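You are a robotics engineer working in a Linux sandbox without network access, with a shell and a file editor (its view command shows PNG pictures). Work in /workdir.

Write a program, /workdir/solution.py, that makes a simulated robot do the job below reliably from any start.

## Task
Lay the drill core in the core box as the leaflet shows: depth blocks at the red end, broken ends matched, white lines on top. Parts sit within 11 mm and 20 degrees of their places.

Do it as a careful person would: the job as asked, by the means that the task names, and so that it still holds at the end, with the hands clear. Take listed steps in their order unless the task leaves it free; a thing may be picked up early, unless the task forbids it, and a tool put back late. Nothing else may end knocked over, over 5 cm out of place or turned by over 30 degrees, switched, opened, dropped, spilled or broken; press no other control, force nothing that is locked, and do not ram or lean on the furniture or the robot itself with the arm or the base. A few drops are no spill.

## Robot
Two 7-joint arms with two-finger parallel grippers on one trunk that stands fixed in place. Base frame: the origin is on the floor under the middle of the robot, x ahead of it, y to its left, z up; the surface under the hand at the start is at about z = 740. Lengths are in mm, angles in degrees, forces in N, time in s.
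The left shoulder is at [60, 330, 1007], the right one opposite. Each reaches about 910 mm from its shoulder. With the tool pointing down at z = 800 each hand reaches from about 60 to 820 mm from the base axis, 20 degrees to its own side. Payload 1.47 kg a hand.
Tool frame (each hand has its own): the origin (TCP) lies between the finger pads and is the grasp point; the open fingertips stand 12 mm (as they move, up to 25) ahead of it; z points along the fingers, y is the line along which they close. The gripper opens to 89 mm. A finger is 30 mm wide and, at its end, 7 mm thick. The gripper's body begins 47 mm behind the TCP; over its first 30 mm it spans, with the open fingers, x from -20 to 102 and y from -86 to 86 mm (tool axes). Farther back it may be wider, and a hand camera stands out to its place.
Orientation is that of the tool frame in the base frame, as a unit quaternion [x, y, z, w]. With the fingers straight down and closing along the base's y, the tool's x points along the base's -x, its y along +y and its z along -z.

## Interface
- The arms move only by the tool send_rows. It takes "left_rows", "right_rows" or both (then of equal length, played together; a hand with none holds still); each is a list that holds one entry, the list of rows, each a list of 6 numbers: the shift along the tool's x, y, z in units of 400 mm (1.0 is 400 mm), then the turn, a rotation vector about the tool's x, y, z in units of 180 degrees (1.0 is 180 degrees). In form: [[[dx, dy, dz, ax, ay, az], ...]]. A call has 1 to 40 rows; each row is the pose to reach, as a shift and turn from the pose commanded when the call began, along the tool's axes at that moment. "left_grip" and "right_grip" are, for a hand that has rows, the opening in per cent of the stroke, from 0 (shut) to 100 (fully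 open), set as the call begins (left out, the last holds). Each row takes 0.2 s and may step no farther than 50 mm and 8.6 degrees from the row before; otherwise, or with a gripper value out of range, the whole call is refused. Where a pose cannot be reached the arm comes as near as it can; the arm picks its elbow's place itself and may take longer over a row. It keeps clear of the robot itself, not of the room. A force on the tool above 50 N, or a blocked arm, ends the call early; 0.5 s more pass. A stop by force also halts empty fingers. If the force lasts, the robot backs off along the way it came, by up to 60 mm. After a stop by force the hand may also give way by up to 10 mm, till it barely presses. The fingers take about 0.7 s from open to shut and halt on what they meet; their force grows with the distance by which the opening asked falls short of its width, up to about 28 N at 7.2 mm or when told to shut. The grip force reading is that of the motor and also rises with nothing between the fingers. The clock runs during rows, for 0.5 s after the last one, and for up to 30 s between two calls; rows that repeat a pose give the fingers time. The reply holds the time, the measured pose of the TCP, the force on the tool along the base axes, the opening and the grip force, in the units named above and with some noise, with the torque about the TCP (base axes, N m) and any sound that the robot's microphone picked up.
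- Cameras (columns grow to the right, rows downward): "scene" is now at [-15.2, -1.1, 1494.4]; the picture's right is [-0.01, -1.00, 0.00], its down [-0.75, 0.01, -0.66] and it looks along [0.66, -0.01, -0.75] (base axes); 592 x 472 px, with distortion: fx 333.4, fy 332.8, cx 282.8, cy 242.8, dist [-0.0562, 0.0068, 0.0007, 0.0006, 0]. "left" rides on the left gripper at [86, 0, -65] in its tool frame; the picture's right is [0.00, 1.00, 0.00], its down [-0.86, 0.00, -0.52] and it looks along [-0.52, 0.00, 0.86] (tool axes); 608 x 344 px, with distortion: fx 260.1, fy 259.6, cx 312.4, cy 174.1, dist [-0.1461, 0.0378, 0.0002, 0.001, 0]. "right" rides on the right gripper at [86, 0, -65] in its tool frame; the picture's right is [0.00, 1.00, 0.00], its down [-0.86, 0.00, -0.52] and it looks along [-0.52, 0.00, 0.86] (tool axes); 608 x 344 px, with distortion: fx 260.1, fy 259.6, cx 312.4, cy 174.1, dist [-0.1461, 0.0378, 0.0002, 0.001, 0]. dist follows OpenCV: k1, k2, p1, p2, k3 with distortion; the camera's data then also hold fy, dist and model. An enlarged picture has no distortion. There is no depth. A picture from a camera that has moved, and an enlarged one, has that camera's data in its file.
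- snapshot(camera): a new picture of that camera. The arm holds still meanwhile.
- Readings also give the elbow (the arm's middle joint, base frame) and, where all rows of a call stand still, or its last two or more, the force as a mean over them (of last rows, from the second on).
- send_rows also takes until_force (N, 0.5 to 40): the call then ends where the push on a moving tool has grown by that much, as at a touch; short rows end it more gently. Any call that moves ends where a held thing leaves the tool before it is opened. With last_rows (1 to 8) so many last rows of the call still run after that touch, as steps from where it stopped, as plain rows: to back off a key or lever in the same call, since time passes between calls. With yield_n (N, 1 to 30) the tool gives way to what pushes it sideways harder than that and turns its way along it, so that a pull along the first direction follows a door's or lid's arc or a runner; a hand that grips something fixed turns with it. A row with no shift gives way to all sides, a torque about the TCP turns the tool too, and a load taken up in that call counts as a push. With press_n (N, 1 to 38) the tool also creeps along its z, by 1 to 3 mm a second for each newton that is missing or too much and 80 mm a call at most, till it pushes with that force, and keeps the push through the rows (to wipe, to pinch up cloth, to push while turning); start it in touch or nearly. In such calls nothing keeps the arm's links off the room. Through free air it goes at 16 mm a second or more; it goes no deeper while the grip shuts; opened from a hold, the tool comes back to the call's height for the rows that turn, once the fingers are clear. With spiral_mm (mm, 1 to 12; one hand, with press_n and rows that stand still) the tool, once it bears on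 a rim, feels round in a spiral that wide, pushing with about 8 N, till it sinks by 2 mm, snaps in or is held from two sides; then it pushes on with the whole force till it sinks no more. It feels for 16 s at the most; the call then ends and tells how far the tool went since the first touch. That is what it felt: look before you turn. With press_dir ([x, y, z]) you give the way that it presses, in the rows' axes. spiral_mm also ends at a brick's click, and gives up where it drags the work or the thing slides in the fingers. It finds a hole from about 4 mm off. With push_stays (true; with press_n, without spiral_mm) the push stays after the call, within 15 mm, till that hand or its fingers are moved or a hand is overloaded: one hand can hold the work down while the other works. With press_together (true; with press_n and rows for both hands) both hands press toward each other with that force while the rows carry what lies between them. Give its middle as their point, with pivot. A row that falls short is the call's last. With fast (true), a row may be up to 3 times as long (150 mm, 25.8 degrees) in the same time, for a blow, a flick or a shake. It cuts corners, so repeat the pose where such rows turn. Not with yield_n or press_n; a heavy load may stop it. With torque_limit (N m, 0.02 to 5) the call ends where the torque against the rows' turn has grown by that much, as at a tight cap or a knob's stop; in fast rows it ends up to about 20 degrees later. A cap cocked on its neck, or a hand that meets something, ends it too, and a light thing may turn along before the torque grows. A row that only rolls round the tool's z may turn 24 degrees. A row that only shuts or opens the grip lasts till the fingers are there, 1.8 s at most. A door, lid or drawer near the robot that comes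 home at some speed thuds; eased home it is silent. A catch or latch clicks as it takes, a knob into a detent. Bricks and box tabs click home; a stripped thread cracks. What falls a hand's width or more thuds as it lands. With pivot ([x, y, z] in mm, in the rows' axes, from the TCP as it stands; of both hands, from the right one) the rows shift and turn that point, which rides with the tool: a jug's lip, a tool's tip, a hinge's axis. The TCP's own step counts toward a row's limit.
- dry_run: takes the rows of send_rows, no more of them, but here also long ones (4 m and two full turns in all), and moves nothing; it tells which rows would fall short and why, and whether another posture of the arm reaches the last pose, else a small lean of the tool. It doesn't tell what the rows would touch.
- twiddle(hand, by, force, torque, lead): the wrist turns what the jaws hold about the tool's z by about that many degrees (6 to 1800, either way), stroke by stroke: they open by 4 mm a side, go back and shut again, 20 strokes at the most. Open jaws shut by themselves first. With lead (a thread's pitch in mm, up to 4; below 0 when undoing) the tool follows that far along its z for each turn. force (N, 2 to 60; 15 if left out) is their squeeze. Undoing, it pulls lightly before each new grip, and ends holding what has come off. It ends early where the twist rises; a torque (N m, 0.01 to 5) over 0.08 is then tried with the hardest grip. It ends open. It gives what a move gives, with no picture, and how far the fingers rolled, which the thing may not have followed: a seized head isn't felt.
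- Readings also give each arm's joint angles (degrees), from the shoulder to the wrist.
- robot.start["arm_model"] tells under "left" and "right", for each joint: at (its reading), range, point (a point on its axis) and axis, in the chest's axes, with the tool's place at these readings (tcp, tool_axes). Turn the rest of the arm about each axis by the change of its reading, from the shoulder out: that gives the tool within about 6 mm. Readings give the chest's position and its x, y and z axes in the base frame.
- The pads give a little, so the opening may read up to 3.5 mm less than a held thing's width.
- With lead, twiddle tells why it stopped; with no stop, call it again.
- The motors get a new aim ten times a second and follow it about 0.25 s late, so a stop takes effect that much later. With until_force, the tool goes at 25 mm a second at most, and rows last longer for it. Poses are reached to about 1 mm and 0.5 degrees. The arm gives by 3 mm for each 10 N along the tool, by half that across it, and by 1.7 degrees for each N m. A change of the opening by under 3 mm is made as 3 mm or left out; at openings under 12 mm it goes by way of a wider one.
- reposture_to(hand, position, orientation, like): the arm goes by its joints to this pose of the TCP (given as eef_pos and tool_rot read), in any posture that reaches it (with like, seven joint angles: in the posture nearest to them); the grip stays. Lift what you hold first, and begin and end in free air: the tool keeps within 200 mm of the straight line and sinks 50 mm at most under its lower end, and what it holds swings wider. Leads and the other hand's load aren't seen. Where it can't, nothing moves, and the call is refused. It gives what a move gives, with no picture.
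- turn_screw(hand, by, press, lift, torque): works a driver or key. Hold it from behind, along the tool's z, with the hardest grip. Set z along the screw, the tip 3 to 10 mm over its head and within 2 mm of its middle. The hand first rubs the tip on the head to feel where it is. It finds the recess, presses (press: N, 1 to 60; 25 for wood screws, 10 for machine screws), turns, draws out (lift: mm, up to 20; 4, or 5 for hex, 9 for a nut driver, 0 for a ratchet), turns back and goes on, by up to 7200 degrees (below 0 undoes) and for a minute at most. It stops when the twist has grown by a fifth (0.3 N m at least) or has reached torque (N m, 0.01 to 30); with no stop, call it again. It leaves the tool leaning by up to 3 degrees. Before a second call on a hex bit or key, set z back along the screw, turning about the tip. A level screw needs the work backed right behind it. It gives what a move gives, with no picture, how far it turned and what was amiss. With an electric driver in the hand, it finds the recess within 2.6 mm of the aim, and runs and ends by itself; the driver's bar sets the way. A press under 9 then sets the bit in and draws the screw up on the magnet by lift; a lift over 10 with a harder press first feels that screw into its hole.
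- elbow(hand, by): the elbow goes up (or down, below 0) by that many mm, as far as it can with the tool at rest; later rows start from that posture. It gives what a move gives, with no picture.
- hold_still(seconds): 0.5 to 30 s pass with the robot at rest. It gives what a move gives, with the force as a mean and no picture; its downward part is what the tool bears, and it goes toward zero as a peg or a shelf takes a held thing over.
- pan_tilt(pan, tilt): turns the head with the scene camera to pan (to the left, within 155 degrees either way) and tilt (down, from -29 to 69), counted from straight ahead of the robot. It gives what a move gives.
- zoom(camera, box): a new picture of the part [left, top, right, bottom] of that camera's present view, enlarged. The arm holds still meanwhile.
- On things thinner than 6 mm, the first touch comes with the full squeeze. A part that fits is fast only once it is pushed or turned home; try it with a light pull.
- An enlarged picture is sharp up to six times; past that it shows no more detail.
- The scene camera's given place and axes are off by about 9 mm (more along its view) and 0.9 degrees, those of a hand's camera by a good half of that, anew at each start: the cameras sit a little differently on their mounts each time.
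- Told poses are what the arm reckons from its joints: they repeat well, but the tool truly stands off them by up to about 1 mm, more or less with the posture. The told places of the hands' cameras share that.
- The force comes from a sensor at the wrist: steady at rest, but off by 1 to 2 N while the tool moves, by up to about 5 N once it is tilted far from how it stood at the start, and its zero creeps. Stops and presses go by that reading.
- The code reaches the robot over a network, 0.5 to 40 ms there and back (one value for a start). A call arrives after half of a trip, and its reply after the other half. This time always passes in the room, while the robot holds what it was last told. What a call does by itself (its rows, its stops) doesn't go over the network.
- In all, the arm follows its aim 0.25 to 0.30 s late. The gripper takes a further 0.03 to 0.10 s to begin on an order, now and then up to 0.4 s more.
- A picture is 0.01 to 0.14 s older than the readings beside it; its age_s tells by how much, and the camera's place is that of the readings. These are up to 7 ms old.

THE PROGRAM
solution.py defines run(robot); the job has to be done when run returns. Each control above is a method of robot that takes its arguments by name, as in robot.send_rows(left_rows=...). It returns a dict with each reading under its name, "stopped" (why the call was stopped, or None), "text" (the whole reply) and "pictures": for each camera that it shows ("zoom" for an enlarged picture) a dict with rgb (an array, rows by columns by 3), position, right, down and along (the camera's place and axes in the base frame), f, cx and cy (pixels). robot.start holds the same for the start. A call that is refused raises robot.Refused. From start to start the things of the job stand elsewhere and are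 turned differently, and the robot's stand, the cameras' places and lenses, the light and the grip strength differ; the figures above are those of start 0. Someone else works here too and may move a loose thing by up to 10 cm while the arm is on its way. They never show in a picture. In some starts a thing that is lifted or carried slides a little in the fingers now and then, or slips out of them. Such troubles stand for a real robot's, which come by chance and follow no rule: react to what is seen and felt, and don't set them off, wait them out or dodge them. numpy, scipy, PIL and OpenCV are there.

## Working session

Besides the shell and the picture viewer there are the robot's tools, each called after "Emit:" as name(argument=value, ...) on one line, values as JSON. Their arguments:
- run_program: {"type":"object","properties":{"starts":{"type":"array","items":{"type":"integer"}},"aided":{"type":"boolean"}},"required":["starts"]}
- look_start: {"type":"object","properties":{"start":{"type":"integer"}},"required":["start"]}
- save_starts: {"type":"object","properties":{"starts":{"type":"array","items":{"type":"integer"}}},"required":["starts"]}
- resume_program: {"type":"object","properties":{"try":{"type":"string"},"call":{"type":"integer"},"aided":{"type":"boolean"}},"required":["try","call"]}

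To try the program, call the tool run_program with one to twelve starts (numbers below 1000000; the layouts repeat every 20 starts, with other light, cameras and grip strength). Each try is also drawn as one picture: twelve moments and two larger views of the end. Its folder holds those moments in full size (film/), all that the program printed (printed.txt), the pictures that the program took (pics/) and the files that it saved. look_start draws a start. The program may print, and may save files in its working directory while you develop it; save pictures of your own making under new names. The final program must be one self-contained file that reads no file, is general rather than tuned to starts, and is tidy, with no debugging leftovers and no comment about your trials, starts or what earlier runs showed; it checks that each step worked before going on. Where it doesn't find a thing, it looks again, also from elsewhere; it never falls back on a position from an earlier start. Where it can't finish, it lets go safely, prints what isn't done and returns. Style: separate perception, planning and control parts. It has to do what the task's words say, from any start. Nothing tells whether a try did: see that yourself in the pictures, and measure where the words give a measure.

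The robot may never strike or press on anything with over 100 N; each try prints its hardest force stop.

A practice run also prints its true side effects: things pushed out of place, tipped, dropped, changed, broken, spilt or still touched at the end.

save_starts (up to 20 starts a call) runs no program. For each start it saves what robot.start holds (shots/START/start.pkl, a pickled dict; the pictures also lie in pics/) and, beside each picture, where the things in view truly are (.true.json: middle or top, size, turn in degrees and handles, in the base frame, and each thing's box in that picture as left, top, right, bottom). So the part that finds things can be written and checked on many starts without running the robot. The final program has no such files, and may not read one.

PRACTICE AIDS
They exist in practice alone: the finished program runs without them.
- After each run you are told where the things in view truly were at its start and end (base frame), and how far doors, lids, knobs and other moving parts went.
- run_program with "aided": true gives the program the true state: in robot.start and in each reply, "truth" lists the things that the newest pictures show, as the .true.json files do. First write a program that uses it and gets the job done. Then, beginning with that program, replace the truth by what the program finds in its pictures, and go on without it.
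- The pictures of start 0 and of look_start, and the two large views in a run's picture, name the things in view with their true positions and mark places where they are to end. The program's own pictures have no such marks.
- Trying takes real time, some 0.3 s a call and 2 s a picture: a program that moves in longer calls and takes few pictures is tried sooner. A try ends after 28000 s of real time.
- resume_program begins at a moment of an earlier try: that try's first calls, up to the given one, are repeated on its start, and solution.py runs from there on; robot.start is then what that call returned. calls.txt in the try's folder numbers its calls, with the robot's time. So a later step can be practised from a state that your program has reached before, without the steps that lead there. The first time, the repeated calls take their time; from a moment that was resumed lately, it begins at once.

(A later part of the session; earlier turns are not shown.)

```bash
cd /workdir && ls -la . src dev && cat src/a_head.py
```

```text
.:
total 64
drwxr-xr-x  9 agent agent  4096 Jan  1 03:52 .
drwxr-xr-x 22 root  root   4096 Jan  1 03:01 ..
drwxr-xr-x  2 agent agent  4096 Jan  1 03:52 dev
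drwxr-xr-x  2 agent agent  4096 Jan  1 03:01 pics
drwxr-xr-x 21 agent agent  4096 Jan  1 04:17 runs
drwxr-xr-x 22 agent agent  4096 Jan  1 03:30 shots
-rw-r--r--  1 agent agent 27887 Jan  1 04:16 solution.py
drwxr-xr-x  2 agent agent  4096 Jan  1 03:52 src
drwxr-xr-x  3 agent agent  4096 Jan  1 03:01 start0
drwxr-xr-x  2 agent agent  4096 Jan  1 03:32 v

dev:
total 64
drwxr-xr-x 2 agent agent 4096 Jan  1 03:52 .
drwxr-xr-x 9 agent agent 4096 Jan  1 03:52 ..
-rw-r--r-- 1 agent agent 6136 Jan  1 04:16 aided_job.py
-rw-r--r-- 1 agent agent 2702 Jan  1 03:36 base.py
-rw-r--r-- 1 agent agent 3142 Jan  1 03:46 boxgeo.py
-rw-r--r-- 1 agent agent 3484 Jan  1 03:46 core.py
-rw-r--r-- 1 agent agent 1657 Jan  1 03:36 kin.py
-rw-r--r-- 1 agent agent 1595 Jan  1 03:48 leaf.py
-rw-r--r-- 1 agent agent 2340 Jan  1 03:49 leafgeo.py
-rw-r--r-- 1 agent agent 1362 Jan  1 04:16 logger.py
-rw-r--r-- 1 agent agent  741 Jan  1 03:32 mont.py
-rw-r--r-- 1 agent agent  224 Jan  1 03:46 mount0.npy
-rw-r--r-- 1 agent agent 3995 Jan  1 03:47 piecefit.py
-rw-r--r-- 1 agent agent 1083 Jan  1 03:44 piecegeo.py
-rw-r--r-- 1 agent agent  844 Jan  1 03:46 zoomchk.py

src:
total 32
drwxr-xr-x 2 agent agent 4096 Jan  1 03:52 .
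drwxr-xr-x 9 agent agent 4096 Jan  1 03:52 ..
-rw-r--r-- 1 agent agent 7676 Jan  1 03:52 a_head.py
-rw-r--r-- 1 agent agent 9923 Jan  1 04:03 c_plan.py
-rw-r--r-- 1 agent agent 2790 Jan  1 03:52 d_ctrl.py
"""Lay the drill core in the core box as the leaflet shows.

Lengths are in mm and angles in degrees.  The file has five parts: the things of the job,
geometry, perception, planning and control; the job itself comes last.
"""
import itertools
from collections import namedtuple

import cv2
import numpy as np
from scipy.ndimage import gaussian_filter1d
from scipy.optimize import least_squares
from scipy.spatial.transform import Rotation

# ======================================================================================
# The things of the job
# ======================================================================================
# Box frame: origin on the table under its middle, x from the red end along the channels.
TABLE = 740.0
BOX_OUTER, BOX_INNER, BOX_SIDE = 183.0, 165.3, 105.0      # half lengths and half width
FLOOR, DIVIDER, WALL = 12.0, 26.0, 50.0                   # heights
CHANNELS = (62.5, 0.0, -62.5)                             # in the order of the leaflet's steps
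CHANNEL_HALF = 20.5
RACK_HALF, RACK_TOP = (120.0, 95.0), 6.0
LEAFLET_WIDTH, LEAFLET_HEIGHT, LEAFLET_LEAN = 424.0, 304.0, 30.0
BLOCK_HALF = np.array([12.0, 18.0, 23.0])
RADIUS, REST = 18.0, 17.4                                 # a piece's radius, its axis' height at rest
LINE_HALF = 1.35

# The leaflet, row by row from the red end.  A piece is its two colours, its length along the
# axis, the slopes dx/dy of its two ends, and the place and wave of the colour change.
LEAFLET = (
    ("yellow", (("brown", "tan", 63.6, 0.00, 0.44, (5.3, 1.2, 0.0)),
                ("tan", "red", 87.6, 0.44, -0.25, (-7.1, 0.7, -1.0)),
                ("red", "cream", 70.4, -0.25, 0.64, (-3.6, -0.4, -1.1)),
                ("cream", "brown", 73.7, 0.64, 0.00, (4.1, -1.1, -0.2)))),
    ("blue", (("brown", "grey", 82.7, 0.00, -0.53, (-6.5, -0.7, 0.9)),
              ("grey", "tan", 57.4, -0.53, 0.21, (-2.9, 0.4, 1.1)),
              ("tan", "green", 90.4, 0.21, -0.36, (5.5, 1.1, 0.3)),
              ("green", "red", 64.8, -0.36, 0.00, (5.1, 0.9, -0.7)))),
    ("white", (("red", "grey", 68.6, 0.00, 0.31, (-2.9, -0.1, -1.1)),
               ("grey", "cream", 78.3, 0.31, -0.62, (4.7, -1.0, -0.4)),
               ("cream", "green", 60.7, -0.62, 0.49, (5.1, -1.0, 0.7)),
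               ("green", "black", 87.8, 0.49, 0.00, (-7.0, 0.0, 1.2)))),
)
LEAFLET_GAP = 1.8


class Part:
    """A block or a piece: x runs along its row, z is up when it lies as it should."""

    def __init__(self, colours, half, slopes=(0.0, 0.0), seam=None):
        self.colours, self.half, self.slopes, self.seam = colours, np.array(half, float), slopes, seam
        self.is_block = seam is None
        self.name = "-".join(colours) + (" block" if self.is_block else " piece")
        self.place = None       # where it belongs, in the box frame
        self.pose = None        # where it was last seen, in the base frame
        self.laid = None        # where it was last seen once laid, in the box frame


def make_rows():
    rows = []
    for y, (block, pieces) in zip(CHANNELS, LEAFLET):
        row = [Part((block,), BLOCK_HALF)]
        row += [Part((a, b), (length / 2, REST, REST), (s0, s1), seam)
                for a, b, length, s0, s1, seam in pieces]
        x = -BOX_INNER - 0.5
        for part in row:
            x += LEAFLET_GAP + part.half[0]
            part.place = Pose((x, y, FLOOR + part.half[2]))
            x += part.half[0]
        rows.append(row)
    return rows


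# ======================================================================================
# Geometry
# ======================================================================================
X, Y, Z = np.eye(3)


def unit(v):
    return v / np.maximum(np.linalg.norm(v, axis=-1, keepdims=True), 1e-9)


def wrap(angle):
    return (angle + 180.0) % 360.0 - 180.0


def azimuth(v):
    return float(np.degrees(np.arctan2(v[1], v[0])))


def turn(vector):
    """Rotation matrix of a rotation vector in degrees."""
    return cv2.Rodrigues(np.radians(np.asarray(vector, float)))[0]


def turn_vector(R):
    return Rotation.from_matrix(R).as_rotvec(degrees=True)


def angle_between(A, B):
    return float(np.degrees(np.arccos(np.clip((np.trace(A.T @ B) - 1) / 2, -1, 1))))


class Pose:
    """A rigid frame; `a @ b` chains frames, `a @ points` maps points out of the frame."""

    def __init__(self, p=(0, 0, 0), R=np.eye(3)):
        self.p, self.R = np.array(p, float), R

    def __matmul__(self, other):
        if isinstance(other, Pose):
            return Pose(self.p + self.R @ other.p, self.R @ other.R)
        return np.asarray(other, float) @ self.R.T + self.p

    @property
    def inv(self):
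        return Pose(-self.p @ self.R, self.R.T)

    @property
    def yaw(self):
        return azimuth(self.R[:, 0])

    def shifted(self, d):
        return Pose(self.p + d, self.R)

    def at_height(self, z):
        return Pose((self.p[0], self.p[1], z), self.R)


def flat_pose(x, y, z, yaw):
    return Pose((x, y, z), turn(yaw * Z))


class Solid(namedtuple("Solid", "pose half")):
    """An oriented box."""

    def distance(self, points):
        d = np.abs((points - self.pose.p) @ self.pose.R) - self.half
        return np.linalg.norm(np.maximum(d, 0), axis=-1) + np.minimum(d.max(-1), 0)

    def hides(self, eye, points):
        """Which points does the box hide from the eye?"""
        start = self.pose.inv @ eye
        way = self.pose.inv @ points - start
        way = np.where(np.abs(way) < 1e-9, 1e-9, way)
        a, b = (-self.half - start) / way, (self.half - start) / way
        enter, leave = np.minimum(a, b).max(-1), np.maximum(a, b).min(-1)
        return (enter < leave) & (leave > 0) & (enter < 1 - 1.5 / np.linalg.norm(way, axis=-1))


def solid(frame, low, high):
    low, high = np.array(low, float), np.array(high, float)
    return Solid(frame @ Pose((low + high) / 2), np.abs(high - low) / 2)


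def box_walls(box):
    return [solid(box, (s * BOX_INNER, -BOX_SIDE, 0), (s * BOX_OUTER, BOX_SIDE, WALL)) for s in (-1, 1)]


def box_solids(box):
    sides = sorted([-BOX_SIDE, BOX_SIDE] + [y + s * CHANNEL_HALF for y in CHANNELS for s in (-1, 1)])
    dividers = [solid(box, (-BOX_INNER, a, 0), (BOX_INNER, b, DIVIDER))
                for a, b in zip(sides[::2], sides[1::2])]
    return box_walls(box) + dividers + [solid(box, (-BOX_OUTER, -BOX_SIDE, 0), (BOX_OUTER, BOX_SIDE, FLOOR))]


def part_solid(part, pose):
    return solid(pose, -part.half - X * RADIUS * abs(part.slopes[0]), part.half + X * RADIUS * abs(part.slopes[1]))


# The hand.  Its heading is the way from the fingers to the camera, its tilt lifts the camera
# about the closing line, and its lean lifts one finger.
STROKE, FINGER_HALF = 88.8, 15.0
CAMERA_PLACE, CAMERA_VIEW = np.array([86.0, 0.0, -65.0]), unit(np.array([-0.52, 0.0, 0.855]))


def hand_axes(heading, tilt=0.0, lean=0.0):
    return turn(heading * Z) @ turn((180.0 + lean) * X) @ turn(tilt * Y)


def hand_angles(R):
    return np.degrees([np.arctan2(R[0, 1], -R[1, 1]), np.arctan2(R[2, 0], -R[2, 2]),
                       np.arcsin(np.clip(-R[2, 1], -1, 1))])


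def fingertip(opening):
    """How far the fingertips stand ahead of the TCP."""
    return float(np.interp(opening, (0, 24, 36, 53, 70, 89), (24.3, 25.0, 24.4, 22.3, 18.5, 12.2)))


def finger_solids(tool, opening, grow=0.0):
    tip, inner = fingertip(opening), opening / 2
    steps = ((0, 18, 7), (18, 34, 12), (34, 50, 24), (50, 72, 42))
    return [solid(tool, (-FINGER_HALF - grow, s * (inner - grow), tip - a + grow),
                  (FINGER_HALF + grow, s * (inner + thick + grow), tip - b))
            for s in (-1, 1) for a, b, thick in steps]
```

```bash
cd /workdir && cat src/c_plan.py src/d_ctrl.py
```

```text
# ======================================================================================
# Planning
# ======================================================================================
SIDES = {"left": 1, "right": -1}
SHOULDER = {"left": np.array([60.0, 330.0, 1007.0]), "right": np.array([60.0, -330.0, 1007.0])}
WRIST_BACK, WRIST_OFFSET, ARM_LENGTH = 246.8, 76.0, 638.0
HOVER = 68.0            # from a resting place up to where the hand looks and travels
ROOM_TO_GRASP, ROOM_TO_RELEASE = 22.0, 8.0

Transfer = namedtuple("Transfer", "cost side grasp width target final")


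class World:
    """What is known about the table."""

    def __init__(self):
        self.rows = make_rows()
        self.parts = [part for row in self.rows for part in row]
        self.box = self.leaflet = None
        self.racks = []

    def obstacles(self, but=None):
        found = box_solids(self.box) + self.racks + [self.leaflet]
        found += [part_solid(p, p.pose) for p in self.parts if p is not but and p.pose is not None]
        return [s for s in found if s is not None]


def surface_points(solids, spacing):
    points = []
    for s in solids:
        grid = np.stack(np.meshgrid(*[np.linspace(-1, 1, int(2 * h / spacing) + 2) for h in s.half]), -1)
        points.append(s.pose @ (grid[np.abs(grid).max(-1) == 1] * s.half))
    return np.vstack(points)


HAND_BODY = surface_points([solid(Pose(), (-20, -62, -47), (20, 62, -77)),
                            solid(Pose(), (62, -22, -47), (104, 22, -90)),
                            solid(Pose(), (-42, -62, -77), (42, 62, -150)),
                            solid(Pose(), (-55, -55, -150), (55, 55, -290))], 20.0)
FINGER_POINTS = {}


def clearance(points, obstacles):
    low, high = points.min(0), points.max(0)
    middle, size = (low + high) / 2, np.linalg.norm(high - low) / 2
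    least = low[2] - TABLE
    for s in obstacles:
        if s.distance(middle) - size < least:
            least = min(least, s.distance(points).min())
    return least


def finger_clearance(tool, opening, obstacles):
    key = round(opening)
    if key not in FINGER_POINTS:
        FINGER_POINTS[key] = surface_points(finger_solids(Pose(), key), 8.0)
    return clearance(tool @ FINGER_POINTS[key], obstacles)


def body_clearance(tool, obstacles):
    return clearance(tool @ HAND_BODY, obstacles)


def wrist_roll(side, tool):
    """The hand's heading from the way out of the shoulder; the last joint ends near 180."""
    wrist = tool.p - WRIST_BACK * tool.R[:, 2]
    return wrap(hand_angles(tool.R)[0] - azimuth(wrist - SHOULDER[side]))


def spare_reach(side, tool):
    """By how much the arm could reach farther; below zero the pose is out of reach."""
    way = (tool.p - WRIST_BACK * tool.R[:, 2] - SHOULDER[side]) @ tool.R
    stretch = np.hypot(np.hypot(way[0], way[1]) - WRIST_OFFSET, way[2])
    return min(ARM_LENGTH - stretch, stretch - 200.0, 3 * (158.0 - abs(wrist_roll(side, tool))))


def sweep(side, start, end, step=34.0, swing=7.5):
    """Poses from one to another, easing in and out, turning the way that the wrist allows."""
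    a, b = hand_angles(start.R), hand_angles(end.R)
    change = wrist_roll(side, end) - wrist_roll(side, start)
    b[0] = a[0] + change + wrap(b[0] - a[0] - change)
    size = max(np.linalg.norm(end.p - start.p) / step, np.abs(b - a).sum() / swing)
    count = max(1, int(np.ceil(size + min(size, 1.0) - 1e-6)))
    pace = np.ones(count)
    pace[[0, -1]] = 0.5
    return [Pose(start.p + f * (end.p - start.p), hand_axes(*(a + f * (b - a))))
            for f in np.cumsum(pace) / pace.sum()]


def plan_path(world, side, start, end):
    """A way through free air that stays in reach and off the leaflet."""
    level = max(start.p[2], end.p[2])
    turning = np.array([520.0, SIDES[side] * 250.0, level])
    routes = ([], [Pose(start.p, end.R)], [Pose(end.p, start.R)],
              [Pose(turning, start.R), Pose(turning, end.R)])
    best = None
    for route in routes:
        stops = [start] + route + [end]
        path = [pose for a, b in zip(stops, stops[1:]) for pose in sweep(side, a, b)]
        spare = min(min(spare_reach(side, pose) for pose in path), leaflet_room(world, path) - 15.0)
        if spare >= min(0.0, spare_reach(side, start), spare_reach(side, end),
                        leaflet_room(world, [start, end]) - 15.0) - 2.0:
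            return path
        if best is None or spare > best[0]:
            best = spare, path
    return best[1]


def leaflet_room(world, poses):
    if world.leaflet is None:
        return np.inf
    return min(world.leaflet.distance(pose @ HAND_BODY).min() for pose in poses)


def hand_at(corner, heading, tilt, lean, width):
    """The tool's pose that puts the lowest edge of the fingertips at a point."""
    R = hand_axes(heading, tilt, lean)
    return Pose(corner - R @ (np.array([-FINGER_HALF * np.sign(tilt), 0, fingertip(width)])), R)


def piece_grasps(part):
    """Grasps across the middle of a piece: (cost, tool pose, width)."""
    axis = part.pose.R[:, 0]
    for way, tilt in itertools.product((1, -1), (0, 10, 20, 28)):
        heading = azimuth(way * axis)
        back = np.interp(tilt, (0, 10, 20, 28), (0, 12, 7, 4))
        corner = part.pose.p - way * back * axis - PIECE_DEPTH * Z
        yield tilt, hand_at(corner, heading, tilt, 0, 2 * REST), 2 * REST


def block_grasps(part):
    """Grasps across a block: (cost, tool pose, width)."""
    R, half = part.pose.R, part.half
    up = int(np.abs(R[2]).argmax())
    for across in {0, 1, 2} - {up}:
        along = 3 - up - across
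        for way, tilt, shift in itertools.product((1, -1), (0, 10, 20, 30, 40), (0, -6, 6)):
            forward = way * R[:, along]
            back = np.interp(tilt, (0, 10, 40), (0, 14, 6))
            corner = part.pose.p + (shift - back) * forward - 2.0 * Z
            yield tilt + abs(shift), hand_at(corner, azimuth(forward), tilt, 0, 2 * half[across]), 2 * half[across]


PIECE_DEPTH = 3.5


def stance_cost(side, tool, opening, obstacles, rests_on_box=False):
    """What it costs to stand the hand here and above here; None if it can't be done."""
    spare = min(spare_reach(side, tool), spare_reach(side, tool.shifted(HOVER * Z)))
    if spare < 0:
        return None
    room = min(finger_clearance(tool.shifted(4.5 * Z if rests_on_box else 0 * Z), opening, obstacles),
               body_clearance(tool, obstacles) - 8.0,
               body_clearance(tool.shifted(HOVER * Z), obstacles) - 8.0)
    if room < 0.5:
        return None
    return max(0.0, 20.0 - spare) * 0.6 + max(0.0, 3.0 - room) * 2.0


def transfers(world, part, start, target, final):
    """All ways to bring a part from one resting pose to another with one grasp."""
    obstacles = world.obstacles(but=part)
    seen, part.pose = part.pose, start
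    grasps = list(block_grasps(part) if part.is_block else piece_grasps(part))
    part.pose = seen
    for (cost, tool, width), side in itertools.product(grasps, SIDES):
        grasp = start.inv @ tool
        if min(spare_reach(side, tool), spare_reach(side, target @ grasp)) < 0:
            continue
        take = stance_cost(side, tool, width + ROOM_TO_GRASP, obstacles)
        if take is None:
            continue
        leave = stance_cost(side, target @ grasp, width + ROOM_TO_RELEASE, obstacles, final)
        if leave is not None:
            swing = abs(wrist_roll(side, tool) - wrist_roll(side, target @ grasp))
            yield Transfer(cost + take + leave + 0.01 * swing, side, grasp, width, target, final)


def plan_transfer(world, part):
    """The best next move for a part: into its place, else to a free spot for a new grasp."""
    goal = world.box @ part.place
    direct = list(transfers(world, part, part.pose, goal, True))
    if direct:
        return min(direct, key=lambda t: t.cost)
    for spot in free_spots(world, part):
        relays = []
        for yaw in (0, -45, 45, 90, -90, 180):
            rest = flat_pose(spot[0], spot[1], TABLE + part.half[2], world.box.yaw + yaw)
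            there = min(transfers(world, part, part.pose, rest, False), key=lambda t: t.cost, default=None)
            if there is not None and any(True for _ in transfers(world, part, rest, goal, True)):
                relays.append(there._replace(cost=there.cost + abs(yaw) * 0.05))
        if relays:
            return min(relays, key=lambda t: t.cost)
    return None


def free_spots(world, part):
    obstacles = world.obstacles(but=part)
    for x, y in ((400, 0), (390, -90), (390, 90), (360, 0), (350, -160), (350, 160)):
        if min(s.distance(np.array([x, y, TABLE + 5.0])) for s in obstacles) > 70:
            yield x, y


def seat(world, part):
    """Where a part is let down and where it is then slid to, in the box frame."""
    row = next(r for r in world.rows if part in r)
    k = row.index(part)
    y = part.place.p[1]
    low, high = -BOX_INNER + part.half[0], BOX_INNER - part.half[0]
    for other in row:
        if other is not part and other.laid is not None:
            way = 1 if row.index(other) < k else -1
            slope = other.slopes[way > 0]
            end = other.laid @ (way * other.half[0] * X)
            x = end[0] + slope * (y - end[1]) + way * part.half[0]
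            low, high = (max(low, x), high) if way > 0 else (low, min(high, x))
    room = high - low
    rest = low + min(room / 2, 1.0 if k < len(row) - 1 else 2.5)
    entry = max(rest, low + min(room / 2, 5.0))
    return part.place.shifted((entry - part.place.p[0]) * X), part.place.shifted((rest - part.place.p[0]) * X)


def joint_guess(side, tool):
    """Joint angles near those of the elbow-up posture for a pose."""
    way = tool.p - SHOULDER[side]
    return [-SIDES[side] * azimuth(way) - 10.0, 10.0, 10.0, 110.0, 0.0, 70.0, SIDES[side] * wrist_roll(side, tool)]


def park_pose(side):
    return Pose((400.0, SIDES[side] * 520.0, 980.0), hand_axes(-SIDES[side] * 60.0))


# ======================================================================================
# Control
# ======================================================================================
class Arm:
    """One arm: its readings and its moves."""

    def __init__(self, robot, side):
        self.robot, self.side = robot, side
        self.read(robot.start)
        self.aim = self.pose

    def read(self, reply):
        self.pose = Pose(reply[self.side + "_eef_pos"],
                         Rotation.from_quat(reply[self.side + "_tool_rot"]).as_matrix())
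        self.opening = reply[self.side + "_gripper_width"]
        self.stopped = reply["stopped"]

    def is_at(self, pose):
        return np.linalg.norm(self.pose.p - pose.p) < 3.0 and angle_between(self.pose.R, pose.R) < 2.0

    def follow(self, path, opening=None, **options):
        """Go along poses; True if the last one was reached."""
        path = list(path)
        while path:
            count = 1
            while count < min(len(path), 40) and angle_between(self.aim.R, path[count].R) < 165.0:
                count += 1
            stretch, path = path[:count], path[count:]
            rows = [np.r_[step.p / 400.0, turn_vector(step.R) / 180.0].tolist()
                    for step in (self.aim.inv @ pose for pose in stretch)]
            orders = {self.side + "_rows": [rows]}
            if opening is not None:
                orders[self.side + "_grip"] = float(np.clip(100.0 * opening / STROKE, 0, 100))
            self.read(self.robot.send_rows(**orders, **options))
            if self.stopped or not self.is_at(stretch[-1]):
                self.aim = self.pose
                return False
            self.aim = stretch[-1]
        return True

    def move(self, goal, opening=None, step=34.0):
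        return self.follow(sweep(self.side, self.aim, goal, step) + [goal], opening)

    def feel(self, legs, force):
        """Go to each (pose, step) in turn; True if nothing was touched."""
        path = []
        for pose, step in legs:
            path += sweep(self.side, path[-1] if path else self.aim, pose, step, 2.0)
        return self.follow(path, until_force=force)

    def grip(self, opening):
        self.follow([self.aim], opening)

    def settle(self):
        """Take the pose at rest as the one from which the next rows count."""
        self.read(self.robot.hold_still(seconds=0.5))
        self.aim = self.pose

    def reposture(self, goal):
        self.read(self.robot.reposture_to(hand=self.side, position=goal.p.tolist(),
                                          orientation=Rotation.from_matrix(goal.R).as_quat().tolist(),
                                          like=joint_guess(self.side, goal)))
        self.aim = goal if self.is_at(goal) else self.pose
```

```bash
cd /workdir && cat dev/aided_job.py dev/logger.py dev/core.py
```

```text
SIZES = [None,72,100,87,85,None,92,71,101,71,None,74,95,81,97]
def true_pose(part, t):
    pose = flat_pose(*t["centre"], t["yaw"])
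    if not part.is_block:
        if abs(t["centre"][2]-764)<1: pose.p[2]=763.5
        pose = pose @ Pose(X*RADIUS*(abs(part.slopes[0])-abs(part.slopes[1]))/2)
    return pose
def update(world, reply):
    out = {}
    for t in reply.get("truth", []):
        if t["name"] == "core box":
            b = flat_pose(t["centre"][0], t["centre"][1], TABLE, t["yaw"])
            if world.box is not None and np.linalg.norm(b.p-world.box.p) > 0.5: print("   BOX MOVED", world.box.p, b.p, b.yaw)
            world.box = b; continue
        c = [p for p, s in zip(world.parts, SIZES) if (t["name"].split()[0] == p.colours[0] if p.is_block else (t["name"] == "core piece" and abs(s - t["size"][0]) < .6))]
        if not c: print("   UNKNOWN", t); continue
        if len(c) > 1:
            if c[0].pose is None or c[1].pose is None: c = [c[0] if t["yaw"] < 0 else c[1]]
            else:
                still = [p for p in c if np.linalg.norm(p.pose.p - t["centre"]) < 8]
                c = still[:1] or ([world.current] if world.current in c else [min(c, key=lambda p: np.linalg.norm(p.pose.p - t["centre"]))])
        p = c[0]; new = true_pose(p, t); out[p] = t
        if p.pose is not None and p is not world.held and (np.linalg.norm(new.p-p.pose.p) > 1.9 or t["tilt"] != p.tilt): print("   MOVED", p.name, p.pose.p.round(), t)
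        p.pose = new; p.tilt = t["tilt"]
    return out
def fmt(P): return "%s %s" % (P.p.round(1), turn_vector(P.R).round(1))
def run(robot):
    world = World(); world.held = world.current = None
    update(world, robot.start)
    world.leaflet = solid(Pose((780,0,TABLE), turn(30*Y)), (0,-215,0), (10,215,304))
    arms = {s: Arm(robot, s) for s in SIDES}
    for s, a in arms.items():
        a.reposture(Pose((480, SIDES[s]*400, 1000), hand_axes(-SIDES[s]*90))); a.move(park_pose(s))
    def look(side):
        return update(world, robot.snapshot(camera=side))
    look("scene")
    def travel(a, goal, opening=None):
        return a.follow(plan_path(world, a.side, a.aim, goal) + [goal], opening)
    for s, a in arms.items():
        sg = SIDES[s]
        for heading, tilt, off, d in ((-90,31,60,270),(0,20,0,270),(90,0,0,250),(-90,0,140,220)):
            R = hand_axes(sg*heading, tilt)
            tgt = world.box.p + [-20, sg*off, 25]
            travel(a, Pose(tgt - R @ (CAMERA_PLACE + d*CAMERA_VIEW), R)); a.aim = a.pose; look(s)
        R = hand_axes(-sg*90, 20)
        travel(a, Pose(np.array([560, sg*360, 765]) - R @ (CAMERA_PLACE + 290*CAMERA_VIEW), R)); look(s)
        travel(a, park_pose(s))
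    last = None
    global PIECE_DEPTH
    PIECE_DEPTH = 4.0
    for part in world.parts:
        world.current = part
        for attempt in range(5):
            plan = plan_transfer(world, part)
            if plan is None: print("NO PLAN", part.name); break
            a = arms[plan.side]
            if last is not None and last is not a: travel(last, park_pose(last.side))
            last = a
            tool = part.pose @ plan.grasp
            print(part.name, plan.side, "final" if plan.final else "RELAY", "angles", hand_angles(tool.R).round(), "cost %.0f" % plan.cost, "call", robot._n)
            before = part.pose
            travel(a, tool.shifted(HOVER*Z), plan.width + ROOM_TO_GRASP)
            a.aim = a.pose
            look(a.side)
            if np.linalg.norm(before.p - part.pose.p) > 3: continue
            a.follow(sweep(a.side, a.aim, tool.shifted(30*Z)))
            if not a.feel([(tool, 5.0)], 5.0):
                print("   touched on the way down", a.pose.p - tool.p, a.stopped); a.move(tool.shifted(HOVER*Z)); look("scene"); continue
            a.grip(0); w = a.opening; world.held = part
            nominal = plan.grasp.inv
            ok = a.move(tool.shifted(HOVER*Z), step=20)
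            t = look(a.side).get(part); d = nominal.inv @ a.pose.inv @ part.pose
            if np.linalg.norm(d.p) > 1.7 or a.stopped or not t or t["tilt"] > 1: print("   lifted", w, a.opening, a.stopped, "in hand", fmt(d), t and t["tilt"])
            if a.opening > 15:
                if plan.final: entry, rest = (world.box @ p for p in seat(world, part))
                else: entry = rest = plan.target
                ok = travel(a, (entry @ plan.grasp).shifted(HOVER*Z)); stopped = a.stopped; a.aim = a.pose
                t = look(a.side).get(part); d = nominal.inv @ a.pose.inv @ part.pose
                if np.linalg.norm(d.p) > 1.7 or stopped or not t or t["tilt"] > 1: print("   carried", a.opening, stopped, "in hand", fmt(d), t and t["tilt"])
            if a.opening < 15:
                world.held = None
                a.grip(60); at = a.pose.p; travel(a, park_pose(a.side)); t = look("scene").get(part); print("   LOST", at, t)
                if t is None or t["tilt"] > 5: break
                continue
            grasp = plan.grasp
            d = (nominal.inv @ a.pose.inv @ part.pose).p
            if np.linalg.norm(d) > 2: grasp = Pose(-d) @ grasp
            if plan.final: entry, rest = (world.box @ p for p in seat(world, part))
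            a.move((entry @ grasp).shifted(46*Z))
            free = a.feel([((entry @ grasp).shifted(9*Z), 5.0), ((rest @ grasp).shifted(7*Z), 2.5), ((rest @ grasp).shifted(-4*Z), 1.5)], 3.0)
            down = (free, (a.pose.p - (rest @ grasp).p).round(1), robot.last[a.side+"_wrist_force"], a.opening)
            if not part.is_block: a.grip(plan.width + 2.2)
            w1 = a.opening
            a.grip(plan.width + ROOM_TO_RELEASE); down += (w1, a.opening)
            a.move(a.aim.shifted(HOVER*Z), step=20)
            t = look(a.side).get(part); world.held = None
            print("   down", *down, "laid", fmt(rest.inv @ part.pose), t and t["tilt"])
            if plan.final:
                part.laid = world.box.inv @ part.pose; break
    travel(last, park_pose(last.side)); look("scene")
    robot.zoom(camera="scene", box=[190,150,390,320])
    print("END", [(int(np.linalg.norm(((world.box @ p.place).inv @ p.pose).p)), p.tilt) for p in world.parts])


class _Logged:
    def __init__(self, robot):
        import pickle
        self._r, self.start, self.Refused = robot, robot.start, robot.Refused
        self._f = open("log.pkl", "wb"); self._n = 0
        self._put("start", {}, robot.start)
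    def _put(self, name, kw, reply):
        import pickle
        r = dict(reply)
        if "pictures" in r:
            r["pictures"] = {k: {a: b for a, b in v.items() if a != "rgb"} for k, v in r["pictures"].items()}
        pickle.dump((name, kw, r), self._f); self._f.flush()
    def __getattr__(self, name):
        def call(**kw):
            self._n += 1
            try:
                r = getattr(self._r, name)(**kw)
            except self.Refused as e:
                print("   [%d] REFUSED" % self._n, name, e); self._put(name, kw, {"refused": str(e)}); raise
            self._put(name, kw, r); self.last = r
            extra = [l for l in r["text"].split("\n") if any(w in l for w in ("out of reach", "sound", "left the", "blocked", "microphone", "slid", "backed"))]
            if extra: print("   [%d] %s" % (self._n, " | ".join(extra)))
            return r
        return call


_run = run
def run(robot):
    import contextlib
    with open("out.txt", "w", buffering=1) as f, contextlib.redirect_stdout(f):
        _run(_Logged(robot))
    print(open("out.txt").read().split("\n")[-2][:300])
import numpy as np, cv2, pickle
from scipy.spatial.transform import Rotation as Rot
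from scipy.optimize import least_squares
from scipy.ndimage import map_coordinates, gaussian_filter1d
np.set_printoptions(precision=2,suppress=True,linewidth=170)
def Rz(a):
    a=np.radians(a); c,s=np.cos(a),np.sin(a)
    return np.array([[c,-s,0],[s,c,0],[0,0,1.]])
def unit(v): return v/np.maximum(np.linalg.norm(v,axis=-1,keepdims=True),1e-9)
class View:
    def __init__(s,pic,mount=np.zeros(6)):
        s.rgb=pic['rgb'].astype(np.float32); s.h,s.w=s.rgb.shape[:2]
        s.c0=np.array(pic['position'],float); s.R0=Rot.from_matrix(np.array([pic['right'],pic['down'],pic['along']],float).T).as_matrix()
        s.f=np.array([pic['f'],pic.get('fy',pic['f'])]); s.pp=np.array([pic['cx'],pic['cy']])-.5; s.dist=np.array(pic.get('dist',np.zeros(5)),float)
        s.set_mount(mount)
    def set_mount(s,m):
        s.c=s.c0+s.R0@m[:3]; s.R=s.R0@Rot.from_rotvec(m[3:],degrees=True).as_matrix()
    def project(s,P):
        q=(P-s.c)@s.R; z=np.maximum(q[...,2],1e-3); x=q[...,0]/z; y=q[...,1]/z
        k1,k2,p1,p2,k3=s.dist; r2=np.minimum(x*x+y*y,9); k=1+r2*(k1+r2*(k2+r2*k3))
        return np.stack([x*k+2*p1*x*y+p2*(r2+2*x*x),y*k+p1*(r2+2*y*y)+2*p2*x*y],-1)*s.f+s.pp
    def rays(s,uv):
        K=np.array([[s.f[0],0,s.pp[0]],[0,s.f[1],s.pp[1]],[0,0,1]])
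        n=cv2.undistortPointsIter(np.asarray(uv,float).reshape(-1,1,2),K,s.dist,None,None,(1,20,0))[:,0]
        return unit(np.c_[n,np.ones(len(n))]@s.R.T)
    def inside(s,uv,m=2):
        return (uv[...,0]>m)&(uv[...,0]<s.w-1-m)&(uv[...,1]>m)&(uv[...,1]<s.h-1-m)
    def sample(s,uv):
        sh=uv.shape[:-1]; uv=uv.reshape(-1,2)
        return np.stack([map_coordinates(s.rgb[:,:,k],[uv[:,1],uv[:,0]],order=1,mode='nearest') for k in range(3)],-1).reshape(*sh,3)
def hits_box(c,P,lo,hi):
    d=P-c; d=np.where(abs(d)<1e-9,1e-9,d); a=(np.array(lo)-c)/d; b=(np.array(hi)-c)/d
    t0=np.minimum(a,b).max(-1); t1=np.maximum(a,b).min(-1)
    return (t0<t1)&(t1>0)&(t0<1-1.5/np.linalg.norm(d,axis=-1))
def find_edges(v,P,T,N,W,reach):
    uv=v.project(P); t=unit(v.project(P+T*.5)-uv); n=np.c_[-t[:,1],t[:,0]]
    n*=np.sign(np.sum((v.project(P+N*.5)-uv)*n,1))[:,None]
    s=np.arange(-reach-2,reach+2.01,.5)
    G=uv[:,None,None]+s[None,:,None,None]*n[:,None,None]+np.array([-2,0,2.])[None,None,:,None]*t[:,None,None]
    prof=np.einsum('nsc,nc->ns',v.sample(G).mean(2),W)
    g=gaussian_filter1d(prof,1.6,axis=1,order=1,mode='nearest')*2
    sc=(g*np.exp(-.5*(s/reach)**2))[:,4:-4]; k=sc.argmax(1)+4; i=np.arange(len(k))
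    a,b,c=g[i,k-1],g[i,k],g[i,k+1]
    ok=(b>=a)&(b>=c)&(b>1.5)&v.inside(uv,reach*.5+3)
    off=s[k]+.25*(a-c)/np.minimum(a-2*b+c,-1e-6)
    return uv+off[:,None]*n,n,b,ok
def find_edges2(v,P,T,N,W,reach):
    uv=v.project(P); t=unit(v.project(P+T*.5)-uv); n=np.c_[-t[:,1],t[:,0]]
    n*=np.where(np.sum((v.project(P+N*.5)-uv)*n,1)<0,-1,1)[:,None]
    s=np.arange(-reach-2,reach+2.01,.5)
    G=uv[:,None,None]+s[None,:,None,None]*n[:,None,None]+np.array([-2,0,2.])[None,None,:,None]*t[:,None,None]
    g=gaussian_filter1d(v.sample(G).mean(2),1.6,axis=1,order=1,mode='nearest')*2
    g=np.where(W.any(1)[:,None],np.einsum('nsc,nc->ns',g,W),np.linalg.norm(g,axis=2))
    sc=(g*np.exp(-.5*(s/reach)**2))[:,4:-4]; k=sc.argmax(1)+4; i=np.arange(len(k))
    a,b,c=g[i,k-1],g[i,k],g[i,k+1]
    ok=(b>=a)&(b>=c)&(b>3)&v.inside(uv,reach*.5+3)
    off=s[k]+.25*(a-c)/np.minimum(a-2*b+c,-1e-6)
    return uv+off[:,None]*n,n,b,ok
```

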